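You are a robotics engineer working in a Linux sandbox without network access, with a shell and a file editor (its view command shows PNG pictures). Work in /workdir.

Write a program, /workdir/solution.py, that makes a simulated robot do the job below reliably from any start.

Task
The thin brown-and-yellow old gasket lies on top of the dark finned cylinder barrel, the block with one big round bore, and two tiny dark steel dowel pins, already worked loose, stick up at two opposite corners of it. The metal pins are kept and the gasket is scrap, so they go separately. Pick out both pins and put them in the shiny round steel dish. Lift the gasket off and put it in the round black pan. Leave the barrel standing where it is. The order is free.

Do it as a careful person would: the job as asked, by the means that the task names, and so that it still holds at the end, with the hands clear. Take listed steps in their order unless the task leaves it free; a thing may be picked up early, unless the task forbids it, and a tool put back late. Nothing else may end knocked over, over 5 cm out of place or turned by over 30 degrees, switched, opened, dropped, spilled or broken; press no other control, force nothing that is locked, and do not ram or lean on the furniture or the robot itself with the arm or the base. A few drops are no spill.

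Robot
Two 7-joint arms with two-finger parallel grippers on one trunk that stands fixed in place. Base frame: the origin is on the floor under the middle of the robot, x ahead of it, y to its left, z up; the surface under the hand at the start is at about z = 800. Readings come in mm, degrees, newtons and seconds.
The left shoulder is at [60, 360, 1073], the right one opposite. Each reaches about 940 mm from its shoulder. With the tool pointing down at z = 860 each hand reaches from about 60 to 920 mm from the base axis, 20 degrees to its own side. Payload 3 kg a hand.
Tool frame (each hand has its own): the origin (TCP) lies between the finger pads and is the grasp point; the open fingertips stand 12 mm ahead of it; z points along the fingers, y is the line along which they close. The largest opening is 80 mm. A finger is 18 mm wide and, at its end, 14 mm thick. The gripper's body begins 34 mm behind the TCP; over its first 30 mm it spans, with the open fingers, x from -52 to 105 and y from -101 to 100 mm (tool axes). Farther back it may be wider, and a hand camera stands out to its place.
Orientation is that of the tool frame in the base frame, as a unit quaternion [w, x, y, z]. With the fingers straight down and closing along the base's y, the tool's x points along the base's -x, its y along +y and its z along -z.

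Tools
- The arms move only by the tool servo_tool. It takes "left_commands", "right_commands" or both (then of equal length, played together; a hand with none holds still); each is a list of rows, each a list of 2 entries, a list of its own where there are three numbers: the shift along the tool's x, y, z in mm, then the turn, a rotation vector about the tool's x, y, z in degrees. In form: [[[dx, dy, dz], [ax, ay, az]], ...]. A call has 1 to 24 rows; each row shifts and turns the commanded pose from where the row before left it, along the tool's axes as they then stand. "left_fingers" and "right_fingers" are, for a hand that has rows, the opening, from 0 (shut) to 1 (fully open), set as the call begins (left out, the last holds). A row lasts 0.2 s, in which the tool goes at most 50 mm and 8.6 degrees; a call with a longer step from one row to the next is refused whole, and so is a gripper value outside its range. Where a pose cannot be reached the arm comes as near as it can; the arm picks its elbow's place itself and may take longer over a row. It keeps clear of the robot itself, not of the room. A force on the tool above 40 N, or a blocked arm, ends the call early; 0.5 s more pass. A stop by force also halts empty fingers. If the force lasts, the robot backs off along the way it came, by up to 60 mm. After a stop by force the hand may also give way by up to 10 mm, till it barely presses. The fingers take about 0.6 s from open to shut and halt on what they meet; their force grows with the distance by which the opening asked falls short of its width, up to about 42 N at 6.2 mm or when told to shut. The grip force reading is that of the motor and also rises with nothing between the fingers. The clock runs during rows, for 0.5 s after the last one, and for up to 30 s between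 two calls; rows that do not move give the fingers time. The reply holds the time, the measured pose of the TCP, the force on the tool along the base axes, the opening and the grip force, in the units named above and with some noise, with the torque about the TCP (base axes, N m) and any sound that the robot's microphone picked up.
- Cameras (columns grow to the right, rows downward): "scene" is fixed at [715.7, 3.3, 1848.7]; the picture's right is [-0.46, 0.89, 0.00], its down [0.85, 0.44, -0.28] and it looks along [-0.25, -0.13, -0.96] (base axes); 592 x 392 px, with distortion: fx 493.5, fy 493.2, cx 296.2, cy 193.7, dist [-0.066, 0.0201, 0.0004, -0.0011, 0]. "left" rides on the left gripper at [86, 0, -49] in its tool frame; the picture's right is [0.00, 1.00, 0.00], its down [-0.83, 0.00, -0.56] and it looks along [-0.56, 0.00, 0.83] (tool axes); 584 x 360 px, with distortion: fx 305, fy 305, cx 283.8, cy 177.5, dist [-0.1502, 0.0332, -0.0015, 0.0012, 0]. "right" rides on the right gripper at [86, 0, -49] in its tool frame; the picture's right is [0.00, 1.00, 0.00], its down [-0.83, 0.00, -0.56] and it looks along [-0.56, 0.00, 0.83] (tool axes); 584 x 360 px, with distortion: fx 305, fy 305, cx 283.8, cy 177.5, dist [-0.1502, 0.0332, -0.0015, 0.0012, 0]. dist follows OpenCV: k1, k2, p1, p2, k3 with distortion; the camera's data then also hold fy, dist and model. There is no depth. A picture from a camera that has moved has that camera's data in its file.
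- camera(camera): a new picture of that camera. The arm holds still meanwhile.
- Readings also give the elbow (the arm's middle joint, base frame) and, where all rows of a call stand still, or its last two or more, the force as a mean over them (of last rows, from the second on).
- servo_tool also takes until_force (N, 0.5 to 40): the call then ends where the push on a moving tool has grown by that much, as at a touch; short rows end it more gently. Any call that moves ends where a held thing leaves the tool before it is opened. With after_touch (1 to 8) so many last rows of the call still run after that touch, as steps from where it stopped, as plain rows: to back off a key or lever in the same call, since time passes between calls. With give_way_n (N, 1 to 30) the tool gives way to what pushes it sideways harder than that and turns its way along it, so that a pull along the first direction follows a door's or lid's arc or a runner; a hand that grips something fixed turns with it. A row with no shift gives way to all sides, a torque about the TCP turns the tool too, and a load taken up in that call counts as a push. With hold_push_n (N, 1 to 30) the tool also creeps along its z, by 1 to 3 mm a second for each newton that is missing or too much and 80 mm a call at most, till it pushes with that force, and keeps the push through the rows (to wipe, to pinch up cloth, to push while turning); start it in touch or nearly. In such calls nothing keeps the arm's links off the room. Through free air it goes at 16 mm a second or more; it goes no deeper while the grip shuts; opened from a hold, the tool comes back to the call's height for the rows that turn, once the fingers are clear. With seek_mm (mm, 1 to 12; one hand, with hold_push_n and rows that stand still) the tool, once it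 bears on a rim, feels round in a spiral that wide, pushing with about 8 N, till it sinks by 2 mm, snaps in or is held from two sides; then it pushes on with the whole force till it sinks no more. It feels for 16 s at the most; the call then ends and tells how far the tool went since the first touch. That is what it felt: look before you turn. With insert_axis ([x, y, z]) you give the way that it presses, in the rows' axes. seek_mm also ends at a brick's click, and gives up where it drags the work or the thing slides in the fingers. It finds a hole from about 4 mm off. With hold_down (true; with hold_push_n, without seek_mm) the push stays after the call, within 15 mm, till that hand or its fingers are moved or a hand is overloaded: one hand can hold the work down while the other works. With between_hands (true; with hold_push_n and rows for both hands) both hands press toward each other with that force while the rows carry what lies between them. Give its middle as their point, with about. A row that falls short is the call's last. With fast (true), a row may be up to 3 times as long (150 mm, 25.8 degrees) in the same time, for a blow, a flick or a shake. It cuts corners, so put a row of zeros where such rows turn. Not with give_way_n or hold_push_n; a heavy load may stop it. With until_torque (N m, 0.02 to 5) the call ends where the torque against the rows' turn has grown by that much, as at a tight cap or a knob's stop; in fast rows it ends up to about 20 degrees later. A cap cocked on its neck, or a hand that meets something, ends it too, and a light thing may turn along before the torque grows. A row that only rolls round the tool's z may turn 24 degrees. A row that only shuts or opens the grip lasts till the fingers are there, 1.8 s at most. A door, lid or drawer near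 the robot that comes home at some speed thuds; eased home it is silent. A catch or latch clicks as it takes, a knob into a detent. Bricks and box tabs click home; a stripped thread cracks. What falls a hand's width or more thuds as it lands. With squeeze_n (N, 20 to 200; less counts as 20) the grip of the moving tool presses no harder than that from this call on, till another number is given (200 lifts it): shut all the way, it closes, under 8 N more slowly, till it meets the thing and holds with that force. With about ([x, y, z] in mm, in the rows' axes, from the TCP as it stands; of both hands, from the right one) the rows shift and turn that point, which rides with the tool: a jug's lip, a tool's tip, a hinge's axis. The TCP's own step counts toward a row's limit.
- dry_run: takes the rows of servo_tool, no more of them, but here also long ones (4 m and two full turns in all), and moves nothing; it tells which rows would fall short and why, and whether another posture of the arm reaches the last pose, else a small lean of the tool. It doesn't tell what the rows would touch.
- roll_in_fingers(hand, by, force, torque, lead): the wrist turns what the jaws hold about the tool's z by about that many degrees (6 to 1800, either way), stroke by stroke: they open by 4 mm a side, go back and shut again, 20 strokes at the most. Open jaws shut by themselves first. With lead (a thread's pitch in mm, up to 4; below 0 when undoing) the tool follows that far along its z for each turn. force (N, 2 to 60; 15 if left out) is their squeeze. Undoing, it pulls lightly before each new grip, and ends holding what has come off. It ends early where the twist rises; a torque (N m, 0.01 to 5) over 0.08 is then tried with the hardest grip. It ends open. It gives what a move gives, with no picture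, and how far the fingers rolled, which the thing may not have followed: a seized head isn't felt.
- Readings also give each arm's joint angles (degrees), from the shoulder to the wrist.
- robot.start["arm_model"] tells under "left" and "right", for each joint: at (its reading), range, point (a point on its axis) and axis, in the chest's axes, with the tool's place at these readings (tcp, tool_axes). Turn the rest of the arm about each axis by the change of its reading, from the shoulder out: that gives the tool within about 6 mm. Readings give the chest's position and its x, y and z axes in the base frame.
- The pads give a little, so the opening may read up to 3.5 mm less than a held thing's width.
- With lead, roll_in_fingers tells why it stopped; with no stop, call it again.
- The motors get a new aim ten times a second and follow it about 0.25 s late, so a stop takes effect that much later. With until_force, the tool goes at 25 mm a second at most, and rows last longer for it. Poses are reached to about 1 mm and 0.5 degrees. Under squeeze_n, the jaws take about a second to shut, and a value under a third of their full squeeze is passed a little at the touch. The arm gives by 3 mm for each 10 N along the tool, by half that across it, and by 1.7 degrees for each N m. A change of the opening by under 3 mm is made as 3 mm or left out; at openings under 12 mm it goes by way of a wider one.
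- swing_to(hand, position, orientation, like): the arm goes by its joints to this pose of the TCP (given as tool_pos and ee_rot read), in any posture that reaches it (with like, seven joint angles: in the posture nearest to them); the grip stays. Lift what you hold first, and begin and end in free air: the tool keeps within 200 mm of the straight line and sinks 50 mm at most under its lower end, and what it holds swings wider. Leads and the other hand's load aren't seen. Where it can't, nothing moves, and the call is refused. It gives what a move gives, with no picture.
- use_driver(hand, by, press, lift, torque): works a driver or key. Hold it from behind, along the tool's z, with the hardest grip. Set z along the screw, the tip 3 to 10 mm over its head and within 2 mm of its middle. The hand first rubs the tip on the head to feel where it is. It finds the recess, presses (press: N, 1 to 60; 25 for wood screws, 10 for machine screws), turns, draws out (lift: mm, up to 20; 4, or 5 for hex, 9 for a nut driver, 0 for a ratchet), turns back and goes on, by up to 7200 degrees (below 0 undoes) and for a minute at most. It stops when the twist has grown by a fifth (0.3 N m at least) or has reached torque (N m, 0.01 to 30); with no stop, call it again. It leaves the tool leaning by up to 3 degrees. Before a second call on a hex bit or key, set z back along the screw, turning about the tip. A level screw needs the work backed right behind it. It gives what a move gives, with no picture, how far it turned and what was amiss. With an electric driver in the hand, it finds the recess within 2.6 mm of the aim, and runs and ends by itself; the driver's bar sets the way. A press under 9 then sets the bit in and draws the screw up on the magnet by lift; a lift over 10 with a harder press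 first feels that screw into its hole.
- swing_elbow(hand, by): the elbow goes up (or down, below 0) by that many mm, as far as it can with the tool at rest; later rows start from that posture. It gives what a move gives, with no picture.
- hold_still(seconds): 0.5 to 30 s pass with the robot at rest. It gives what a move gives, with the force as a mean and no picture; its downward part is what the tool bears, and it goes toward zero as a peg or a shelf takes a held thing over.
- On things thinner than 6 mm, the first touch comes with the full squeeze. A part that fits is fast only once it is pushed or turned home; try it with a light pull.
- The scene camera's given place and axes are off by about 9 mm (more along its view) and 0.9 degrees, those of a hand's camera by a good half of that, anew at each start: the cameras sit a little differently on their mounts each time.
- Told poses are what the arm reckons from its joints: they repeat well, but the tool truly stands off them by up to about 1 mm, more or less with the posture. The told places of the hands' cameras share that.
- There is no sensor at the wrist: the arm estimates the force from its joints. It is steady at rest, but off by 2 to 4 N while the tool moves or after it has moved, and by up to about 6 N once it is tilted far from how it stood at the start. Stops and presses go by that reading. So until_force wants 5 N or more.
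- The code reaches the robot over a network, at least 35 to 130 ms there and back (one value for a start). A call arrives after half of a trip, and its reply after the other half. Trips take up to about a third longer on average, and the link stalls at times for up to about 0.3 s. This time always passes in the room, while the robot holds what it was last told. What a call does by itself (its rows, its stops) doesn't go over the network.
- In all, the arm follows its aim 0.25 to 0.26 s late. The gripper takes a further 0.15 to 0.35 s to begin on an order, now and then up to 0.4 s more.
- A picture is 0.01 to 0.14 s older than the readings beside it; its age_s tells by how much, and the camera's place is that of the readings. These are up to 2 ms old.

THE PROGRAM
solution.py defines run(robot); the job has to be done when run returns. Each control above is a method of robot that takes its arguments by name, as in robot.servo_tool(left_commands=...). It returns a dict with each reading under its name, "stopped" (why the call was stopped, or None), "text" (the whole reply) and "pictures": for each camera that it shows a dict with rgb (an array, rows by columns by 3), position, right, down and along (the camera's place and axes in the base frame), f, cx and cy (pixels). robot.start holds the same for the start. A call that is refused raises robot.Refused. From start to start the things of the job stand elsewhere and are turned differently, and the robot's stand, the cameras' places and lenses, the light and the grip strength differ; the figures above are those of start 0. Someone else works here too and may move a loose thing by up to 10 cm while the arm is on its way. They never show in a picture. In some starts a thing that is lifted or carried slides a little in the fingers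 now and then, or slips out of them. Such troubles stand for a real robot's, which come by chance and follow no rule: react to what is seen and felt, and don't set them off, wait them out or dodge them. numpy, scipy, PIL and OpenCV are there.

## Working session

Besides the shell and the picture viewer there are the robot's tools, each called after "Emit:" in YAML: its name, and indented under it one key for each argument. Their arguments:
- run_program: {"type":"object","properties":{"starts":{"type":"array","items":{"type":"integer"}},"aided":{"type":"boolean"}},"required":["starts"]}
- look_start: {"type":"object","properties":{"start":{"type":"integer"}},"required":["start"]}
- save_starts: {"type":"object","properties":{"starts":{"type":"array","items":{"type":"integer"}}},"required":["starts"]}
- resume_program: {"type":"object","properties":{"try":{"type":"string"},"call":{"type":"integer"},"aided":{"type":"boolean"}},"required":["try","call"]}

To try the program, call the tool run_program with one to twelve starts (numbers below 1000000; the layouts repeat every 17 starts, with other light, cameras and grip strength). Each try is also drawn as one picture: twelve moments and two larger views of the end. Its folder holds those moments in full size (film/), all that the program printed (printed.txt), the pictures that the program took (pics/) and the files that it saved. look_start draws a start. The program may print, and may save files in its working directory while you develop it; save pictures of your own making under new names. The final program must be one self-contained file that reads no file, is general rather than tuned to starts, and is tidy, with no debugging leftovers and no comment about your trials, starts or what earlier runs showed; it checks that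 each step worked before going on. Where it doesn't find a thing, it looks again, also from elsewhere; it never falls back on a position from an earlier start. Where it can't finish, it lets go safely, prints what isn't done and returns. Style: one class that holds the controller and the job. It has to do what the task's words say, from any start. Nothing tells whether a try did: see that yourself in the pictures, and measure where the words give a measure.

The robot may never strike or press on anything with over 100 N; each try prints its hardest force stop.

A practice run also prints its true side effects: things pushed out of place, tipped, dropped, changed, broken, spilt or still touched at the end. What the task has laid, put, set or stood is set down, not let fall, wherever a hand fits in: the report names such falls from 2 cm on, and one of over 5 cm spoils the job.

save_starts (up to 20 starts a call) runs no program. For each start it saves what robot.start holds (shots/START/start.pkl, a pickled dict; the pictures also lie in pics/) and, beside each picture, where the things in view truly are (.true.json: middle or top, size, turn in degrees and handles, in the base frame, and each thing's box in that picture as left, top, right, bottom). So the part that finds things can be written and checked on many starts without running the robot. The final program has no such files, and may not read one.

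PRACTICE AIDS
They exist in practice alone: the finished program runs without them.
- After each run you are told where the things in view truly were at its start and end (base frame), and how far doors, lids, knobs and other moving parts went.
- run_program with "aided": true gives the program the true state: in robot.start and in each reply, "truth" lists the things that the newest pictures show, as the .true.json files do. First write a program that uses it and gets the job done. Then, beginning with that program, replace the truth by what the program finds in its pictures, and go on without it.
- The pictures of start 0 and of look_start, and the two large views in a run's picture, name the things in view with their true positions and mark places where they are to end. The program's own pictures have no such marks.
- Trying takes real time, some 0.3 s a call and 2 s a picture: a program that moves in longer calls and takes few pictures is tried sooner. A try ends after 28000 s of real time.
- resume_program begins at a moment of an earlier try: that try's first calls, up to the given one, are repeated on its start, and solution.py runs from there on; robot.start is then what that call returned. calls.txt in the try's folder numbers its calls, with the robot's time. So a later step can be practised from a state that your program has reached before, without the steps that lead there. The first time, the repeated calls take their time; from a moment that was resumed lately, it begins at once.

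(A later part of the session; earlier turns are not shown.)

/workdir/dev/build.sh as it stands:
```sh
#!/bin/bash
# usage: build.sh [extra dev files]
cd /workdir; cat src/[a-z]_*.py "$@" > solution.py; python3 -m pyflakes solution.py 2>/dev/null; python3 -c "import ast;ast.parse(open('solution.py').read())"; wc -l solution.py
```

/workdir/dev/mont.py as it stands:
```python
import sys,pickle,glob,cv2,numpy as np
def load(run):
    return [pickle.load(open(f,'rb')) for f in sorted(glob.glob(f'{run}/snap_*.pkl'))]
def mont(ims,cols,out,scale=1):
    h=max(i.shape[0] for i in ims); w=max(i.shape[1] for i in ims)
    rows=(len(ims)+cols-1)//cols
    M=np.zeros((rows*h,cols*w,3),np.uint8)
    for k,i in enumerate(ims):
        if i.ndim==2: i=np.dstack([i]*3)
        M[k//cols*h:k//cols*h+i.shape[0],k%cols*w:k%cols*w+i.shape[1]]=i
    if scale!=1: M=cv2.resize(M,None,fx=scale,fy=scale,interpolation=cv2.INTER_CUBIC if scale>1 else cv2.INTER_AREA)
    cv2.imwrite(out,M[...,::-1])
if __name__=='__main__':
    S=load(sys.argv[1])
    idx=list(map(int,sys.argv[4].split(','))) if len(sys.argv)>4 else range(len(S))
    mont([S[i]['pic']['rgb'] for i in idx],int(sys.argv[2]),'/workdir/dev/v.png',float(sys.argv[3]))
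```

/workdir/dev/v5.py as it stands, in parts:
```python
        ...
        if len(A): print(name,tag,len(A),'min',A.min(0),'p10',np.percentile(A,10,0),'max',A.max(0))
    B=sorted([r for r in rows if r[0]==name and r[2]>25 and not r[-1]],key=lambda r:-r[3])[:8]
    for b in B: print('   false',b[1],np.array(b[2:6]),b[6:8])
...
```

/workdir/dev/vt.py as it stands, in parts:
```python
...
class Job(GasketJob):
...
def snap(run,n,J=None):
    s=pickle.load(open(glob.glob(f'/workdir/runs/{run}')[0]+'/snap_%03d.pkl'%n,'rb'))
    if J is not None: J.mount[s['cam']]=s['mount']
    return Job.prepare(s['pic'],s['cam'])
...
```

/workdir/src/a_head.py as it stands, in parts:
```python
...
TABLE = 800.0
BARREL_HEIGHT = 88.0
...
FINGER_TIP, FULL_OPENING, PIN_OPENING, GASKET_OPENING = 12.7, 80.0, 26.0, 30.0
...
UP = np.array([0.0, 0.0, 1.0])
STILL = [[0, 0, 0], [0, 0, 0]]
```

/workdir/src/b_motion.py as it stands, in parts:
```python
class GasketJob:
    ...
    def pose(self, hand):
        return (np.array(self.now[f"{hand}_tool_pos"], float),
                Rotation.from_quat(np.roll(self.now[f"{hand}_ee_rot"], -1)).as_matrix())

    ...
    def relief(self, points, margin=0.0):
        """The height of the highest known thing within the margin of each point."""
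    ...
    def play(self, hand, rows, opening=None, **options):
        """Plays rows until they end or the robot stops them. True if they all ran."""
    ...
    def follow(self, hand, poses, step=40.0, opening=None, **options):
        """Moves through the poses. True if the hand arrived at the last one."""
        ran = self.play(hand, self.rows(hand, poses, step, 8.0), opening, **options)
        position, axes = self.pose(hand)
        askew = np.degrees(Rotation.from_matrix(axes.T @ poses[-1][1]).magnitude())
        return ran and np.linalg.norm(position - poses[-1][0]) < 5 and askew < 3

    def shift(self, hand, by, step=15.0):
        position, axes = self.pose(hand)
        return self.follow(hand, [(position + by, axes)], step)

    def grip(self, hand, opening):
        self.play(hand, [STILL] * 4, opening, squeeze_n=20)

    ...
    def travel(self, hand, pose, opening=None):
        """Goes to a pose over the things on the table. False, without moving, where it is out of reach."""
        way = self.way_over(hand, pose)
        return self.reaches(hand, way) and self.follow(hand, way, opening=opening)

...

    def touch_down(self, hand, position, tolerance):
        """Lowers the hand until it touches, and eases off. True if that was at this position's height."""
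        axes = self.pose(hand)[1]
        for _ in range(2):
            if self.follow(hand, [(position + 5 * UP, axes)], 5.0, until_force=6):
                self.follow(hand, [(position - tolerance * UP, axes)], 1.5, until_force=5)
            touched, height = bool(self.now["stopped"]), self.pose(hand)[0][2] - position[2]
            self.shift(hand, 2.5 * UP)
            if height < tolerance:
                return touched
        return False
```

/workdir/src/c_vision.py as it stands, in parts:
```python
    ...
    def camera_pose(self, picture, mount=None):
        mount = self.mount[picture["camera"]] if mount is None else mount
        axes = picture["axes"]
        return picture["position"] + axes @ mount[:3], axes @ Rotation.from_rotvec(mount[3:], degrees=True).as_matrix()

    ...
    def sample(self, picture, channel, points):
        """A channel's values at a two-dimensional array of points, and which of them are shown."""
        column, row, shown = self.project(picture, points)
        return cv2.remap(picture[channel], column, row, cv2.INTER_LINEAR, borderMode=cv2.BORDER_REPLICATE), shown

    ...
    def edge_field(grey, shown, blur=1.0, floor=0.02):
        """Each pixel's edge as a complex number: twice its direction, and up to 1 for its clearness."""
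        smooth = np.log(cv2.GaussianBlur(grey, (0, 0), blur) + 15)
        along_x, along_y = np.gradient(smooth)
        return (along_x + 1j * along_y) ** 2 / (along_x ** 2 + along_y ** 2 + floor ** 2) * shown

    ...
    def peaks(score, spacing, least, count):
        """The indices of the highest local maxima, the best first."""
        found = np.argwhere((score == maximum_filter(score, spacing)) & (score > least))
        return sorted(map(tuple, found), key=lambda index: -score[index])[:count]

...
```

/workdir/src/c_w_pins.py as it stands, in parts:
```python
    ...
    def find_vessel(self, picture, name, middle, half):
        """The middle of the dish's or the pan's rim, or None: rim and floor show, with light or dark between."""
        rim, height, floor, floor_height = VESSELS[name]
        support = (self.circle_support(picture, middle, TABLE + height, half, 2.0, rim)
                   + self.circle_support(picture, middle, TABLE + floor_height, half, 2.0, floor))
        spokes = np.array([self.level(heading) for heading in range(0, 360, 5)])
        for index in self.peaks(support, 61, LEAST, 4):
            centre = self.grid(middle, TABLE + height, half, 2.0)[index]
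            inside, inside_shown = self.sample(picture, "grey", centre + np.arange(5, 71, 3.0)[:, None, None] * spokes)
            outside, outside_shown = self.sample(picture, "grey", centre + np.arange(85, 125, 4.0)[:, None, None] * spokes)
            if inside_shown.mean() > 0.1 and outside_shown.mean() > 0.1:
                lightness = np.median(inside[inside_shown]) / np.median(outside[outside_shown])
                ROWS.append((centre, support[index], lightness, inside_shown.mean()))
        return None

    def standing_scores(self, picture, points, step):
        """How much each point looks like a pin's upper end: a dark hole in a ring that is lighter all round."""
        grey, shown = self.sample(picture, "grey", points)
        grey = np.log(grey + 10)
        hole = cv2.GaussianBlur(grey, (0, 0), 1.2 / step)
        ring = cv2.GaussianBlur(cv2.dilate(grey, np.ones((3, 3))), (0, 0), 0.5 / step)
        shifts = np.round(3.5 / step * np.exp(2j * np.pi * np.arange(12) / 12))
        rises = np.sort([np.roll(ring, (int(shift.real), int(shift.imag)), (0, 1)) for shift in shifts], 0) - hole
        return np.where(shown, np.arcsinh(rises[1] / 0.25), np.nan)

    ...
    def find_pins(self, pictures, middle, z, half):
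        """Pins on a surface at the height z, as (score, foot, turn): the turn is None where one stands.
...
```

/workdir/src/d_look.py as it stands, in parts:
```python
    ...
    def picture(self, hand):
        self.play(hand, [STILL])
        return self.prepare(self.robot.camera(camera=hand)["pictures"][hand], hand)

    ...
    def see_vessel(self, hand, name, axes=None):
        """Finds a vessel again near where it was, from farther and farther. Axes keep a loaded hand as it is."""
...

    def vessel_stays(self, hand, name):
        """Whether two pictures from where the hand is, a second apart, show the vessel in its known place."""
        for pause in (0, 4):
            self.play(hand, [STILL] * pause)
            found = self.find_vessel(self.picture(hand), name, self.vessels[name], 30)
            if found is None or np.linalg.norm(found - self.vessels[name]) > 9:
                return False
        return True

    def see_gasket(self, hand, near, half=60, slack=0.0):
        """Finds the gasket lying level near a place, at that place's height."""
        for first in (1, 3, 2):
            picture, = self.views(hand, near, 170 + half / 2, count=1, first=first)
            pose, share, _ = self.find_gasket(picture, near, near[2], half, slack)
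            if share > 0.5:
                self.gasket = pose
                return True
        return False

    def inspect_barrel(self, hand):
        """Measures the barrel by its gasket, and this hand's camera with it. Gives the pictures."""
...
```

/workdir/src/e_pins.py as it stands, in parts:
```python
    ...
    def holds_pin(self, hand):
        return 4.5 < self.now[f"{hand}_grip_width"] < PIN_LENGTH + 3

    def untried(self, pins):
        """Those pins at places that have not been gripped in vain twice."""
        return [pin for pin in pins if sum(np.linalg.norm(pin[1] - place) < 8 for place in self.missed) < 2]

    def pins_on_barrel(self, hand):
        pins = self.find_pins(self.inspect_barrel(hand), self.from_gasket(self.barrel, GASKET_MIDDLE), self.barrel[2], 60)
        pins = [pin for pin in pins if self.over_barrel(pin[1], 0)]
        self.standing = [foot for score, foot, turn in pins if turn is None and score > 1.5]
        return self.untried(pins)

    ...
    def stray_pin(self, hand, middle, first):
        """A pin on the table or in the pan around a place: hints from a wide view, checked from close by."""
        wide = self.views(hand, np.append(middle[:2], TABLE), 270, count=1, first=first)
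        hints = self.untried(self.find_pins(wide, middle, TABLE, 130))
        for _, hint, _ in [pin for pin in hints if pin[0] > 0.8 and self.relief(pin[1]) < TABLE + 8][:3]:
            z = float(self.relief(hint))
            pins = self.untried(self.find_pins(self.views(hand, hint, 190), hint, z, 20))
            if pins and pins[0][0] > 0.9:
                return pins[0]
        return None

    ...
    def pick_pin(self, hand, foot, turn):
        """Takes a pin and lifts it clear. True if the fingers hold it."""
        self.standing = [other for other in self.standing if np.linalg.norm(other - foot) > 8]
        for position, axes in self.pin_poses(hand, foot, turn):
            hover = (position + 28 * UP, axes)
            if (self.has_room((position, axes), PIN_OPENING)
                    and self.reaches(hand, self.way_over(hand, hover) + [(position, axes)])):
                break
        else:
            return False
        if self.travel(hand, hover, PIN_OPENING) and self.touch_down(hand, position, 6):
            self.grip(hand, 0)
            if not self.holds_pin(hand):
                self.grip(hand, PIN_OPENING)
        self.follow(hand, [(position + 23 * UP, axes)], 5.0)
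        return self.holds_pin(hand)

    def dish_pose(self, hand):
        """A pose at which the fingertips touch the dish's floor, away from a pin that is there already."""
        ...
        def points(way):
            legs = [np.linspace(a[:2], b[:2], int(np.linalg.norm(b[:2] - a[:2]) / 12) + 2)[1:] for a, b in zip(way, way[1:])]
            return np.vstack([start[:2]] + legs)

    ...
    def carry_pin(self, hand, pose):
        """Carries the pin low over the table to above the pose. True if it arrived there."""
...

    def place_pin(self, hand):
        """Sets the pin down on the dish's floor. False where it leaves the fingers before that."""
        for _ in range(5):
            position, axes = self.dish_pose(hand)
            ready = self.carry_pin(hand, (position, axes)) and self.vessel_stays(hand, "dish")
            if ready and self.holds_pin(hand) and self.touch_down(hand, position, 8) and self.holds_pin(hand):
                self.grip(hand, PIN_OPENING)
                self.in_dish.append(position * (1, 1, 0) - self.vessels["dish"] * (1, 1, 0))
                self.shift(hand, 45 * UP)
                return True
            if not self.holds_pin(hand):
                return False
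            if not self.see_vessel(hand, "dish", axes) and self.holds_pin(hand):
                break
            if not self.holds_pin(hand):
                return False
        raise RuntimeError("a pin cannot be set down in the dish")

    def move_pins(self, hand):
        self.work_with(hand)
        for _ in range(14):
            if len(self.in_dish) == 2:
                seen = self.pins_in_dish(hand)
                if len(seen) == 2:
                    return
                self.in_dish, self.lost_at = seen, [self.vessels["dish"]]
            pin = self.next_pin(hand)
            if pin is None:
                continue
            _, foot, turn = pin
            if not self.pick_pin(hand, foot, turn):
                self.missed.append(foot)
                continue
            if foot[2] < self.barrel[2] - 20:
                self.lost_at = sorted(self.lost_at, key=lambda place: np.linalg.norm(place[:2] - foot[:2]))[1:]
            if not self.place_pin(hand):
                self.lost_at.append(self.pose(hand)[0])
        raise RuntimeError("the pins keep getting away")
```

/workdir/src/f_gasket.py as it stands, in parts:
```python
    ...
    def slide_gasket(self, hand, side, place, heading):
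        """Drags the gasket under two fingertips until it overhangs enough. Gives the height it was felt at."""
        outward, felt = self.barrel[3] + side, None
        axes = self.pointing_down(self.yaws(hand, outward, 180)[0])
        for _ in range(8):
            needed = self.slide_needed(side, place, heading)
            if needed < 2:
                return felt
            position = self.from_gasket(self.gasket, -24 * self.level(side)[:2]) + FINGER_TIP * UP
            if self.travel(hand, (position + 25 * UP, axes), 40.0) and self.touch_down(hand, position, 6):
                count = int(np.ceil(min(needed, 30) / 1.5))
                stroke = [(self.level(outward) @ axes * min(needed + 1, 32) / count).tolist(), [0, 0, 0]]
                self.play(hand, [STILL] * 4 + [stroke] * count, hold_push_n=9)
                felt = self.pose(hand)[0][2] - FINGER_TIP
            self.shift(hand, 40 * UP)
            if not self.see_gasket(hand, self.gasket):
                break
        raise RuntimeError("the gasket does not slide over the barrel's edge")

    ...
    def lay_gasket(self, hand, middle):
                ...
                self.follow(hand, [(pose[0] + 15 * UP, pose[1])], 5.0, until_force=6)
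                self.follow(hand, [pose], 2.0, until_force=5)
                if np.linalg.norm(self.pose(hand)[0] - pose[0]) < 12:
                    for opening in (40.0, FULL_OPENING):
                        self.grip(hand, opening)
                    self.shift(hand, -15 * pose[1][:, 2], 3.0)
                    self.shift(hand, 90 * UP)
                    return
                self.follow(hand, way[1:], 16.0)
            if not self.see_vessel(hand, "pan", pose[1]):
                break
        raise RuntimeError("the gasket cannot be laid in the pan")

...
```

```bash
cd /workdir/dev; sed -i 's/if r\[0\]==name and r\[2\]>25 and not r\[-1\]\]/if r[0]==name and r[2]>25 and not r[-1] and r[5]>.2 and (r[4]>.7 if name=="dish" else r[4]<.55)]/; s/\[:8\]/[:4]/' v5.py; python3 v5.py | grep false
cd /workdir; python3 - <<'E'
s=open('src/c_w_pins.py').read()
s=s.replace("self.peaks(support, 61, LEAST, 4)",'self.peaks(support, 61, 0.85 if name == "dish" else 1.1, 4)')
s=s.replace("inside_shown.mean() > 0.1 and","inside_shown.mean() > 0.2 and")
s=s.replace("""                ROWS.append((centre, support[index], lightness, inside_shown.mean()))
""","""                if lightness > 0.75 if name == "dish" else lightness < 0.55:
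                    return centre
""")
open('src/c_w_pins.py','w').write(s)

s=open('src/b_motion.py').read()
a=s.index("    def touch_down(")
s=s[:a]+'''    def lower(self, hand, position, past=0.0):
        """Lowers the hand to a position, or so far past it, and eases off where it touches on the way.

        Gives whether it touched, and how far above the position it came to rest.
        """
        axes = self.pose(hand)[1]
        for _ in range(2):
            if self.follow(hand, [(position + 5 * UP, axes)], 5.0, until_force=6):
                self.follow(hand, [(position - past * UP, axes)], 1.5, until_force=5)
            touched, height = bool(self.now["stopped"]), self.pose(hand)[0][2] - position[2]
            if touched:
                self.shift(hand, 2.5 * UP)
            if height < 6:
                break
        return touched, height
'''
open('src/b_motion.py','w').write(s)

s=open('src/d_look.py').read()
a=s.index("    def vessel_stays("); b=s.index("    def see_gasket(")
s=s[:a]+'''    def vessel_stays(self, hand, name, axes):
        """Whether two pictures from where the hand is, a second apart, show a vessel in its known place."""
        for pause in (0, 4):
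            self.play(hand, [STILL] * pause)
            known, found = self.vessels[name], self.find_vessel(self.picture(hand), name, self.vessels[name], 110)
            if found is None:
                self.see_vessel(hand, name, axes)
                return False
            if np.linalg.norm(found - known) > 7:
                self.vessels[name] = found
                return False
        return True

'''+s[b:]
s=s.replace("def vessel_stays(self, hand, name, axes):","def vessel_stays(self, hand, name):").replace("self.see_vessel(hand, name, axes)\n                return False","self.see_vessel(hand, name, self.pose(hand)[1])\n                return False")
s=s.replace('''show a vessel in its known place."""''','''show a vessel in its known place.

        Where they do not, its new place is sought.
        """''')
open('src/d_look.py','w').write(s)

s=open('src/e_pins.py').read()
s=s.replace('''        if self.travel(hand, hover, PIN_OPENING) and self.touch_down(hand, position, 6):
            self.grip(hand, 0)
''','''        # A standing pin is taken clear of what it stands on; for a lying one the fingertips feel for the surface.
        aim, past = (position + 3.5 * UP, 0) if turn is None else (position, 4)
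        if self.travel(hand, hover, PIN_OPENING) and self.lower(hand, aim, past)[1] < 4:
            self.grip(hand, 0)
''')
a=s.index("    def place_pin("); b=s.index("    def move_pins(")
s=s[:a]+'''    def place_pin(self, hand):
        """Sets the pin down on the dish's floor. False where it leaves the fingers before that."""
        for _ in range(7):
            position, axes = self.dish_pose(hand)
            if self.carry_pin(hand, (position, axes)) and self.vessel_stays(hand, "dish") and self.holds_pin(hand):
                touched, height = self.lower(hand, position + 3 * UP, 9)
                if touched and height < 8 and self.holds_pin(hand):
                    self.grip(hand, PIN_OPENING)
                    self.in_dish.append((position - self.vessels["dish"]) * (1, 1, 0))
                    self.shift(hand, 45 * UP)
                    return True
            if not self.holds_pin(hand):
                return False
        raise RuntimeError("a pin cannot be set down in the dish")

'''+s[b:]
s=s.replace('''        hints = self.untried(self.find_pins(wide, middle, TABLE, 130))
        for _, hint, _ in [pin for pin in hints if pin[0] > 0.8 and self.relief(pin[1]) < TABLE + 8][:3]:
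''','''        hints = self.untried(self.find_pins(wide, middle, TABLE, 130))
        for _, hint, _ in [pin for pin in hints if pin[0] > 0.8][:3]:
''')
open('src/e_pins.py','w').write(s)

s=open('src/f_gasket.py').read()
s=s.replace('''            if self.travel(hand, (position + 25 * UP, axes), 40.0) and self.touch_down(hand, position, 6):
''','''            if self.travel(hand, (position + 25 * UP, axes), 40.0) and abs(self.lower(hand, position, 7)[1]) < 6:
''')
s=s.replace('''                self.follow(hand, way[1:], 16.0)
            if not self.see_vessel(hand, "pan", pose[1]):
                break
''','')
open('src/f_gasket.py','w').write(s)
E
sed -i 's/touch_down/lower/' dev/trace.py
```

```text
   false survey [769.44   0.91   0.79   0.24] ('rt6', 0)
   false survey [555.34   0.82   0.7    0.43] ('rt3', 0)
   false panend [389.98   0.72   5.5    0.85] ('rt7', 29)
   false overpan [746.01   0.7    0.71   0.72] ('rt9', 26)
   false survey [249.9    0.85   0.4    1.  ] ('t10', 1)
   false survey [366.62   0.81   0.41   0.97] ('rt9', 1)
   false survey [357.49   0.76   0.45   0.92] ('t14', 1)
   false survey [195.     0.74   0.35   1.  ] ('rt2', 0)
```

```bash
cd /workdir; python3 - <<'E'
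s=open('src/c_w_pins.py').read()
s=s.replace('''    def standing_scores(self, picture, points, step):
''','''    def sample_in_sight(self, picture, points):
        """The grey values at a grid of points, and which of them show past the barrel and the vessels."""
        grey, shown = self.sample(picture, "grey", points)
        origin, _ = self.camera_pose(picture)
        coarse = points[::4, ::4, None]
        rays = coarse + (origin - coarse) * np.arange(0, BARREL_HEIGHT, 5)[:, None] / (origin[2] - coarse[..., 2:])
        clear = np.all(self.relief(rays, 4.0) < rays[..., 2], -1)
        return grey, shown & np.kron(clear, np.ones((4, 4), bool))[:len(points), :len(points)]

    def standing_scores(self, picture, points, step):
''')
s=s.replace('''        grey, shown = self.sample(picture, "grey", points)
        grey = np.log(grey + 10)''','''        grey, shown = self.sample_in_sight(picture, points)
        grey = np.log(grey + 10)''')
s=s.replace('''        grey, shown = self.sample(picture, "grey", points)
        field = self.edge_field(grey, shown, 1.0, 0.03)''','''        grey, shown = self.sample_in_sight(picture, points)
        field = self.edge_field(grey, shown, 1.0, 0.03)''')
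open('src/c_w_pins.py','w').write(s)
s=open('src/e_pins.py').read()
s=s.replace("[pin for pin in hints if pin[0] > 0.8][:3]","[pin for pin in hints if pin[0] > 0.8 and self.relief(pin[1]) < TABLE + 8][:3]")
s=s.replace('''        pins = self.find_pins(self.inspect_barrel(hand), self.from''','''        pictures, self.standing = self.inspect_barrel(hand), []
        pins = self.find_pins(pictures, self.from''')
open('src/e_pins.py','w').write(s)
E
dev/build.sh dev/trace.py; cd dev; python3 - <<'E'
from vt import *
J=Job(); J.barrel=np.array([579.4,-50.5,888.6,.4]); J.vessels={'dish':np.array([496,-413,841.]),'pan':np.array([466,173,853.])}
for n in (22,32):
    t=time.time(); print([(round(a,2),b[:2],c) for a,b,c in J.find_pins([snap('016_start1',n,J)],J.barrel,800,130)][:4],time.time()-t)
J.barrel=np.array([530,0,888.6,.4]); J.vessels={'dish':np.array([684,-270,841.])}
print([(round(a,2),b[:2],c) for a,b,c in J.find_pins([snap('016_start0',n,J) for n in (16,17,18)],J.vessels['dish'],814,62)][:4])
print([(round(a,2),b[:2],c) for a,b,c in J.find_pins([snap('016_start0',n,J) for n in (5,6,7)],J.barrel,888.6,62)][:4])
E
```

```text
995 solution.py
[(np.float64(1.0), array([ 497.4, -147. ]), None), (np.float64(0.97), array([689.9, -68.5]), np.int64(90)), (np.float64(0.86), array([701.4, -50. ]), None), (np.float64(0.48), array([ 541.4, -180.5]), np.int64(120))] 1.0861237049102783
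[(np.float64(1.02), array([ 498.4, -157.5]), None), (np.float64(0.92), array([696.9,  42.5]), np.int64(105)), (np.float64(0.91), array([693.9,  31.5]), np.int64(45)), (np.float64(0.88), array([699.9, -62. ]), None)] 0.877140998840332
[(np.float64(2.34), array([ 705., -267.]), None), (np.float64(2.03), array([ 662. , -272.5]), None), (np.float64(0.32), array([ 739. , -251.5]), np.int64(135))]
[(np.float64(2.74), array([546. , -30.5]), None), (np.float64(2.41), array([514.5,  30.5]), None), (np.float64(1.11), array([572.5, -35. ]), np.int64(0)), (np.float64(1.02), array([572. ,  33.5]), np.int64(0))]
```

Emit:
run_program:
  starts: [1,8,14,15,6,2]

```text
start 1: the program ran to its end; ended at 261 s after 198 calls; force stops 0; side effects: none; picture: runs/017_start1/film.png
truly, at the start (base frame, mm): dowel pin middle [595.0, -80.0, 896.0], turned -90.0 degrees; steel parts dish middle [496.0, -413.0, 821.0], turned -150.0 degrees; dowel pin middle [565.0, -20.0, 896.0], turned -90.0 degrees; old head gasket middle [595.0, -56.0, 889.0], turned -90.0 degrees; drain pan middle [466.0, 173.0, 826.0], turned 120.0 degrees; air filter box middle [734.0, 438.0, 843.0], turned -90.0 degrees; bottle cap middle [897.0, 138.0, 843.0], turned 149.0 degrees; petrol bottle middle [832.0, 29.0, 843.0], turned 149.0 degrees; cylinder barrel middle [590.0, -52.0, 844.0], turned -90.0 degrees; pliers middle [920.0, 320.0, 808.0], turned 38.0 degrees
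truly, at the end (base frame, mm): dowel pin middle [473.0, -410.0, 821.0], turned -102.0 degrees; steel parts dish middle [496.0, -413.0, 821.0], turned -150.0 degrees; dowel pin middle [517.0, -414.0, 821.0], turned -101.0 degrees; old head gasket middle [467.0, 168.0, 805.0], turned -85.0 degrees; drain pan middle [466.0, 173.0, 826.0], turned 120.0 degrees; air filter box middle [734.0, 438.0, 843.0], turned -90.0 degrees; pressure plate middle [684.0, 545.0, 812.0], turned -90.0 degrees
Both pins are in the dish.
The gasket is in the pan.

start 8: the program ran to its end; ended at 349 s after 293 calls; force stops 0; side effects: none; picture: runs/017_start8/film.png
truly, at the start (base frame, mm): dowel pin middle [595.0, -30.0, 896.0], turned -90.0 degrees; steel parts dish middle [671.0, -324.0, 821.0], turned 79.0 degrees; dowel pin middle [565.0, 30.0, 896.0], turned -90.0 degrees; old head gasket middle [595.0, -6.0, 889.0], turned -90.0 degrees; drain pan middle [502.0, 372.0, 826.0], turned -73.0 degrees; cylinder barrel middle [590.0, -2.0, 844.0], turned -90.0 degrees; air filter box middle [734.0, 488.0, 843.0], turned -90.0 degrees
truly, at the end (base frame, mm): dowel pin middle [651.0, -329.0, 821.0], turned -101.0 degrees; steel parts dish middle [671.0, -324.0, 821.0], turned 79.0 degrees; dowel pin middle [695.0, -328.0, 818.0], turned 97.0 degrees; old head gasket middle [507.0, 373.0, 805.0], turned -49.0 degrees; drain pan middle [502.0, 376.0, 826.0], turned -72.0 degrees; air filter box middle [734.0, 488.0, 843.0], turned -90.0 degrees
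Both pins are in the dish.
The gasket is in the pan.

start 14: the program ran to its end; ended at 330 s after 247 calls; force stops 0; side effects: none; picture: runs/017_start14/film.png
truly, at the start (base frame, mm): dowel pin middle [645.0, -30.0, 896.0], turned -90.0 degrees; steel parts dish middle [614.0, -366.0, 821.0], turned 0.0 degrees; dowel pin middle [615.0, 30.0, 896.0], turned -90.0 degrees; old head gasket middle [645.0, -6.0, 889.0], turned -90.0 degrees; drain pan middle [435.0, 287.0, 826.0], turned 172.0 degrees; cylinder barrel middle [640.0, -2.0, 844.0], turned -90.0 degrees
truly, at the end (base frame, mm): dowel pin middle [598.0, -363.0, 821.0], turned -100.0 degrees; steel parts dish middle [614.0, -366.0, 821.0], turned 0.0 degrees; dowel pin middle [640.0, -364.0, 821.0], turned -119.0 degrees; old head gasket middle [438.0, 286.0, 805.0], turned -59.0 degrees; drain pan middle [435.0, 289.0, 826.0], turned 173.0 degrees
Both pins are in the dish.
The gasket is in the pan.

start 15: the program ran to its end; ended at 328 s after 277 calls; force stops 0; side effects: none; picture: runs/017_start15/film.png
truly, at the start (base frame, mm): dowel pin middle [645.0, -30.0, 896.0], turned -90.0 degrees; steel parts dish middle [456.0, -62.0, 821.0], turned -85.0 degrees; dowel pin middle [615.0, 30.0, 896.0], turned -90.0 degrees; old head gasket middle [645.0, -6.0, 889.0], turned -90.0 degrees; drain pan middle [511.0, 239.0, 826.0], turned 69.0 degrees; cylinder barrel middle [640.0, -2.0, 844.0], turned -90.0 degrees
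truly, at the end (base frame, mm): dowel pin middle [435.0, -80.0, 821.0], turned -131.0 degrees; steel parts dish middle [456.0, -62.0, 821.0], turned -85.0 degrees; dowel pin middle [470.0, -54.0, 821.0], turned -101.0 degrees; old head gasket middle [516.0, 237.0, 805.0], turned -35.0 degrees; drain pan middle [511.0, 239.0, 826.0], turned 69.0 degrees
Both pins are in the dish.
The gasket is in the pan.

start 6: the program ran to its end; ended at 305 s after 303 calls; force stops 0; side effects: barrel was pushed out of place; gasket was dragged, not carried; picture: runs/017_start6/film.png
truly, at the start (base frame, mm): dowel pin middle [695.0, -30.0, 896.0], turned -90.0 degrees; steel parts dish middle [867.0, -371.0, 821.0], turned 102.0 degrees; dowel pin middle [665.0, 30.0, 896.0], turned -90.0 degrees; old head gasket middle [695.0, -6.0, 889.0], turned -90.0 degrees; drain pan middle [489.0, 176.0, 826.0], turned 70.0 degrees; cylinder barrel middle [690.0, -2.0, 844.0], turned -90.0 degrees; petrol bottle middle [932.0, 79.0, 843.0], turned 149.0 degrees
truly, at the end (base frame, mm): dowel pin middle [845.0, -370.0, 821.0], turned -103.0 degrees; steel parts dish middle [867.0, -371.0, 821.0], turned 102.0 degrees; dowel pin middle [867.0, -349.0, 821.0], turned -101.0 degrees; old head gasket middle [679.0, -49.0, 889.0], turned -161.0 degrees; drain pan middle [489.0, 176.0, 826.0], turned 70.0 degrees
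Both pins are in the dish.
Not done: the gasket is not in the pan (the gasket does not slide over the barrel's edge).

start 2: the program ran to its end; ended at 285 s after 237 calls; force stops 0; side effects: none; picture: runs/017_start2/film.png
truly, at the start (base frame, mm): dowel pin middle [545.0, 70.0, 896.0], turned -90.0 degrees; steel parts dish middle [764.0, -143.0, 821.0], turned 118.0 degrees; dowel pin middle [515.0, 130.0, 896.0], turned -90.0 degrees; old head gasket middle [545.0, 94.0, 889.0], turned -90.0 degrees; drain pan middle [480.0, 287.0, 826.0], turned 134.0 degrees; cylinder barrel middle [540.0, 98.0, 844.0], turned -90.0 degrees
truly, at the end (base frame, mm): dowel pin middle [741.0, -150.0, 821.0], turned -100.0 degrees; steel parts dish middle [764.0, -143.0, 821.0], turned 118.0 degrees; dowel pin middle [784.0, -137.0, 821.0], turned -101.0 degrees; old head gasket middle [485.0, 285.0, 805.0], turned -60.0 degrees; drain pan middle [481.0, 290.0, 826.0], turned 133.0 degrees; air filter box middle [684.0, 588.0, 843.0], turned -90.0 degrees
Both pins are in the dish.
The gasket is in the pan.
```

```bash
cd /workdir; cut -c1-230 runs/017_start6/log.txt | sed -n '/> move_gasket/,$p' | grep -v "picture\|^ *<" | head -90
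```

```text
> move_gasket left
  > see_vessel left pan
    follow left ([478.3, 174.8, 1019.5],z[-0.21, 0.15, -0.97]) -> True | t237.4 p[479.0, 174.6, 1019.9] F[-0.9, -0.9, 0.5] w79.9 
    find_vessel pic pan [488.0, 168.0, 853.0] 150 -> [498.0, 180.0, 853.0] cpu0.0
  > inspect_barrel left
    follow left ([697.2, 20.8, 969.2],z[-0.24, -0.29, -0.93]) -> True | t241.8 p[697.5, 21.8, 968.5] F[-0.3, -2.9, 0.2] w79.9 
    follow left ([675.5, -0.3, 973.8],z[0.0, 0.0, -1.0]) -> True | t245.7 p[675.2, -0.9, 974.8] F[-1.1, -0.5, 0.3] w79.9 
    follow left ([678.8, 3.6, 973.8],z[0.0, -0.0, -1.0]) -> True | t250.2 p[678.5, 3.8, 973.0] F[0.3, -1.5, -0.8] w79.9 
    find_gasket pic [679.5, -0.3, 890.5, -0.3] 890.46 110 -> ([677.0, -27.1, 895.1, -71.6],0.97) cpu0.1
    find_gasket pic [679.5, -0.3, 890.5, -0.3] 890.46 110 -> ([679.3, -25.8, 895.6, -71.6],0.91) cpu0.1
    find_gasket pic [679.5, -0.3, 890.5, -0.3] 890.46 110 -> ([686.2, -28.7, 896.9, -71.6],0.68) cpu0.1
    calibrate  -> ([680.9, -31.6, 889.9, -71.4],0.69) mount [-4.5, -0.2, 5.6, 0.7, -0.5, -0.3]
    reaches left ([682.3, -28.7, 980.2],z[0.0, 0.0, -1.0]) -> False
    reaches left ([685.6, -24.8, 980.2],z[0.0, -0.0, -1.0]) -> False
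    reaches left ([700.8, -38.9, 978.3],z[-0.21, 0.15, -0.97]) -> False
    reaches left ([683.2, -31.3, 980.2],z[0.0, 0.0, -1.0]) -> False
    follow left ([666.8, -12.4, 976.3],z[0.2, -0.17, -0.97]) -> True | t254.3 p[666.9, -13.0, 975.7] F[0.1, -2.6, -0.5] w79.9 
    follow left ([654.0, -28.7, 973.8],z[0.34, 0.0, -0.94]) -> True | t257.6 p[653.8, -28.1, 974.3] F[-0.4, -2.0, -1.6] w79.9 
    reaches left ([661.6, -49.4, 973.8],z[0.26, 0.22, -0.94]) -> False
    reaches left ([703.9, -7.6, 975.6],z[-0.24, -0.29, -0.93]) -> False
    find_gasket pic [686.2, -28.7, 896.9, -71.6] 896.85 110 -> ([682.1, -24.8, 895.6, -71.5],0.85) cpu0.1
    find_gasket pic [686.2, -28.7, 896.9, -71.6] 896.85 110 -> ([677.1, -26.0, 895.1, -71.5],0.80) cpu0.1
    calibrate  -> ([681.3, -31.6, 890.6, -71.3],0.87) mount [-4.3, 0.4, 5.5, 0.6, -0.4, -0.4]
  > take_gasket left
    > slide_gasket left 180 (-26,25) 288.71
      reaches left ([689.0, -54.3, 928.3],z[0.0, -0.0, -1.0]) -> False
      follow left ([653.8, -28.1, 1014.1],z[0.34, 0.0, -0.94]) 15.00 -> True | t260.4 p[654.1, -27.9, 1014.0] F[-0.1, -1.9, -1.6] w79.9 
      > see_gasket left [681.3, -31.6, 890.6, -71.3]
        reaches left ([654.9, -31.6, 1007.0],z[0.0, 0.0, -1.0]) -> False
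        follow left ([676.7, -5.5, 1007.0],z[0.0, -0.0, -1.0]) -> True | t264.5 p[675.4, -4.1, 1006.6] F[0.4, -2.6, 1.0] w79.9 
        find_gasket pic [681.3, -31.6, 890.6, -71.3] 890.59 60 0.00 -> ([681.4, -32.1, 890.6, -71.3],0.93) cpu0.0
      reaches left ([689.1, -54.9, 928.3],z[0.0, -0.0, -1.0]) -> False
      follow left ([675.4, -4.0, 1046.7],z[0.0, -0.0, -1.0]) 15.00 -> False | t266.6 p[675.4, -4.0, 1006.7] F[0.3, -2.6, 0.9] w79.9 
      > see_gasket left [681.4, -32.1, 890.6, -71.3]
        reaches left ([654.9, -32.1, 1007.0],z[0.0, 0.0, -1.0]) -> False
        follow left ([676.8, -6.1, 1007.0],z[0.0, -0.0, -1.0]) -> True | t268.4 p[677.4, -1.9, 1007.1] F[1.4, -2.6, 0.3] w79.9 
        find_gasket pic [681.4, -32.1, 890.6, -71.3] 890.59 60 0.00 -> ([681.4, -31.8, 890.6, -71.3],0.93) cpu0.0
      reaches left ([689.1, -54.6, 928.3],z[0.0, -0.0, -1.0]) -> False
      follow left ([677.4, -1.9, 1047.1],z[0.0, -0.0, -1.0]) 15.00 -> False | t270.3 p[677.9, -0.5, 1015.0] F[1.3, -0.8, -0.4] w79.9 
      > see_gasket left [681.4, -31.8, 890.6, -71.3]
        reaches left ([655.0, -31.8, 1007.0],z[0.0, 0.0, -1.0]) -> False
        reaches left ([676.8, -5.8, 1007.0],z[0.0, -0.0, -1.0]) -> False
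        reaches left ([685.2, -34.5, 1009.9],z[-0.21, 0.15, -0.97]) -> False
        reaches left ([661.2, -48.8, 1007.0],z[0.0, 0.0, -1.0]) -> False
        follow left ([638.8, 4.0, 996.2],z[0.2, -0.17, -0.97]) -> True | t273.1 p[638.1, 3.7, 996.8] F[-1.8, -2.0, -0.6] w79.9 
        find_gasket pic [681.4, -31.8, 890.6, -71.3] 890.59 60 0.00 -> ([681.4, -31.5, 890.6, -71.3],0.80) cpu0.0
      reaches left ([689.1, -54.2, 928.3],z[0.0, -0.0, -1.0]) -> False
      follow left ([638.2, 3.7, 1036.7],z[0.2, -0.17, -0.97]) 15.00 -> True | t275.3 p[638.9, 3.9, 1036.9] F[1.2, -0.9, -1.1] w79.9 
      > see_gasket left [681.4, -31.5, 890.6, -71.3]
        reaches left ([654.9, -31.5, 1007.0],z[0.0, 0.0, -1.0]) -> False
        follow left ([676.8, -5.4, 1007.0],z[0.0, -0.0, -1.0]) -> True | t278.2 p[675.2, -3.7, 1007.0] F[0.2, -0.9, -0.3] w79.9 
        find_gasket pic [681.4, -31.5, 890.6, -71.3] 890.59 60 0.00 -> ([681.5, -32.2, 890.6, -71.3],0.93) cpu0.0
      reaches left ([689.2, -55.0, 928.3],z[0.0, -0.0, -1.0]) -> False
      follow left ([675.2, -3.6, 1046.9],z[0.0, 0.0, -1.0]) 15.00 -> False | t280.3 p[675.2, -3.6, 1006.9] F[0.2, -0.8, -0.2] w79.9 
      > see_gasket left [681.5, -32.2, 890.6, -71.3]
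        reaches left ([655.0, -32.2, 1007.0],z[0.0, 0.0, -1.0]) -> False
        follow left ([676.9, -6.2, 1007.0],z[0.0, -0.0, -1.0]) -> True | t282.3 p[677.7, -2.3, 1007.4] F[-0.5, -0.6, 0.2] w79.9 
        find_gasket pic [681.5, -32.2, 890.6, -71.3] 890.59 60 0.00 -> ([681.6, -32.1, 890.6, -71.3],0.93) cpu0.0
      reaches left ([689.2, -54.9, 928.3],z[0.0, -0.0, -1.0]) -> False
      follow left ([677.7, -2.3, 1047.4],z[0.0, -0.01, -1.0]) 15.00 -> False | t284.3 p[677.7, -2.3, 1007.4] F[-0.7, -0.6, 0.1] w79.9 
      > see_gasket left [681.6, -32.1, 890.6, -71.3]
        reaches left ([655.1, -32.1, 1007.0],z[0.0, 0.0, -1.0]) -> False
        follow left ([677.0, -6.1, 1007.0],z[0.0, -0.0, -1.0]) -> False | t286.2 p[679.0, -1.2, 1007.1] F[0.0, -0.6, 1.0] w79.9 
        reaches left ([685.3, -34.7, 1009.9],z[-0.21, 0.15, -0.97]) -> False
        reaches left ([661.3, -49.1, 1007.0],z[0.0, 0.0, -1.0]) -> False
        follow left ([638.9, 3.7, 996.2],z[0.2, -0.17, -0.97]) -> True | t288.7 p[638.1, 3.6, 996.3] F[-0.3, -2.9, 0.6] w79.9 
        find_gasket pic [681.6, -32.1, 890.6, -71.3] 890.59 60 0.00 -> ([681.5, -31.8, 890.6, -71.4],0.85) cpu0.0
      reaches left ([689.2, -54.5, 928.3],z[0.0, -0.0, -1.0]) -> False
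      follow left ([638.1, 3.7, 1036.3],z[0.2, -0.16, -0.97]) 15.00 -> True | t291.2 p[638.5, 4.1, 1035.8] F[-0.6, -2.2, -0.2] w79.9 
      > see_gasket left [681.5, -31.8, 890.6, -71.4]
        reaches left ([655.1, -31.8, 1007.0],z[0.0, 0.0, -1.0]) -> False
        follow left ([676.9, -5.7, 1007.0],z[0.0, -0.0, -1.0]) -> True | t293.6 p[675.4, -4.7, 1008.3] F[0.3, -1.5, 0.2] w79.9 
        find_gasket pic [681.5, -31.8, 890.6, -71.4] 890.59 60 0.00 -> ([681.5, -32.2, 890.6, -71.3],0.91) cpu0.0
      reaches left ([689.2, -54.9, 928.3],z[0.0, -0.0, -1.0]) -> False
      follow left ([675.4, -4.6, 1048.5],z[0.01, -0.01, -1.0]) 15.00 -> False | t295.6 p[675.5, -4.4, 1015.6] F[-0.1, -0.5, 0.2] w79.9 
      > see_gasket left [681.5, -32.2, 890.6, -71.3]
        reaches left ([655.0, -32.2, 1007.0],z[0.0, 0.0, -1.0]) -> False
        reaches left ([676.9, -6.1, 1007.0],z[0.0, -0.0, -1.0]) -> False
        reaches left ([685.2, -34.8, 1009.8],z[-0.21, 0.15, -0.97]) -> False
        reaches left ([661.2, -49.2, 1007.0],z[0.0, 0.0, -1.0]) -> False
        follow left ([638.9, 3.6, 996.2],z[0.2, -0.17, -0.97]) -> True | t298.3 p[638.3, 4.1, 996.2] F[-0.6, -1.7, -1.8] w79.9 
        find_gasket pic [681.5, -32.2, 890.6, -71.3] 890.59 60 0.00 -> ([681.2, -31.5, 890.6, -71.4],0.83) cpu0.0
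      ! slide_gasket RuntimeError("the gasket does not slide over the barrel's edge")
    ! take_gasket RuntimeError("the gasket does not slide over the barrel's edge")
  ! move_gasket RuntimeError("the gasket does not slide over the barrel's edge")
> let_go left
  > swing left ([420.0, 470.0, 1150.0],z[0.0, -0.0, -1.0]) (0,-20,0,..7,0)
    follow left ([638.3, 4.0, 1080.0],z[0.19, -0.17, -0.97]) 30.00 -> True | t300.5 p[638.7, 4.4, 1080.1] F[-1.6, -1.4, -1.4] w79.9 
> let_go right
```

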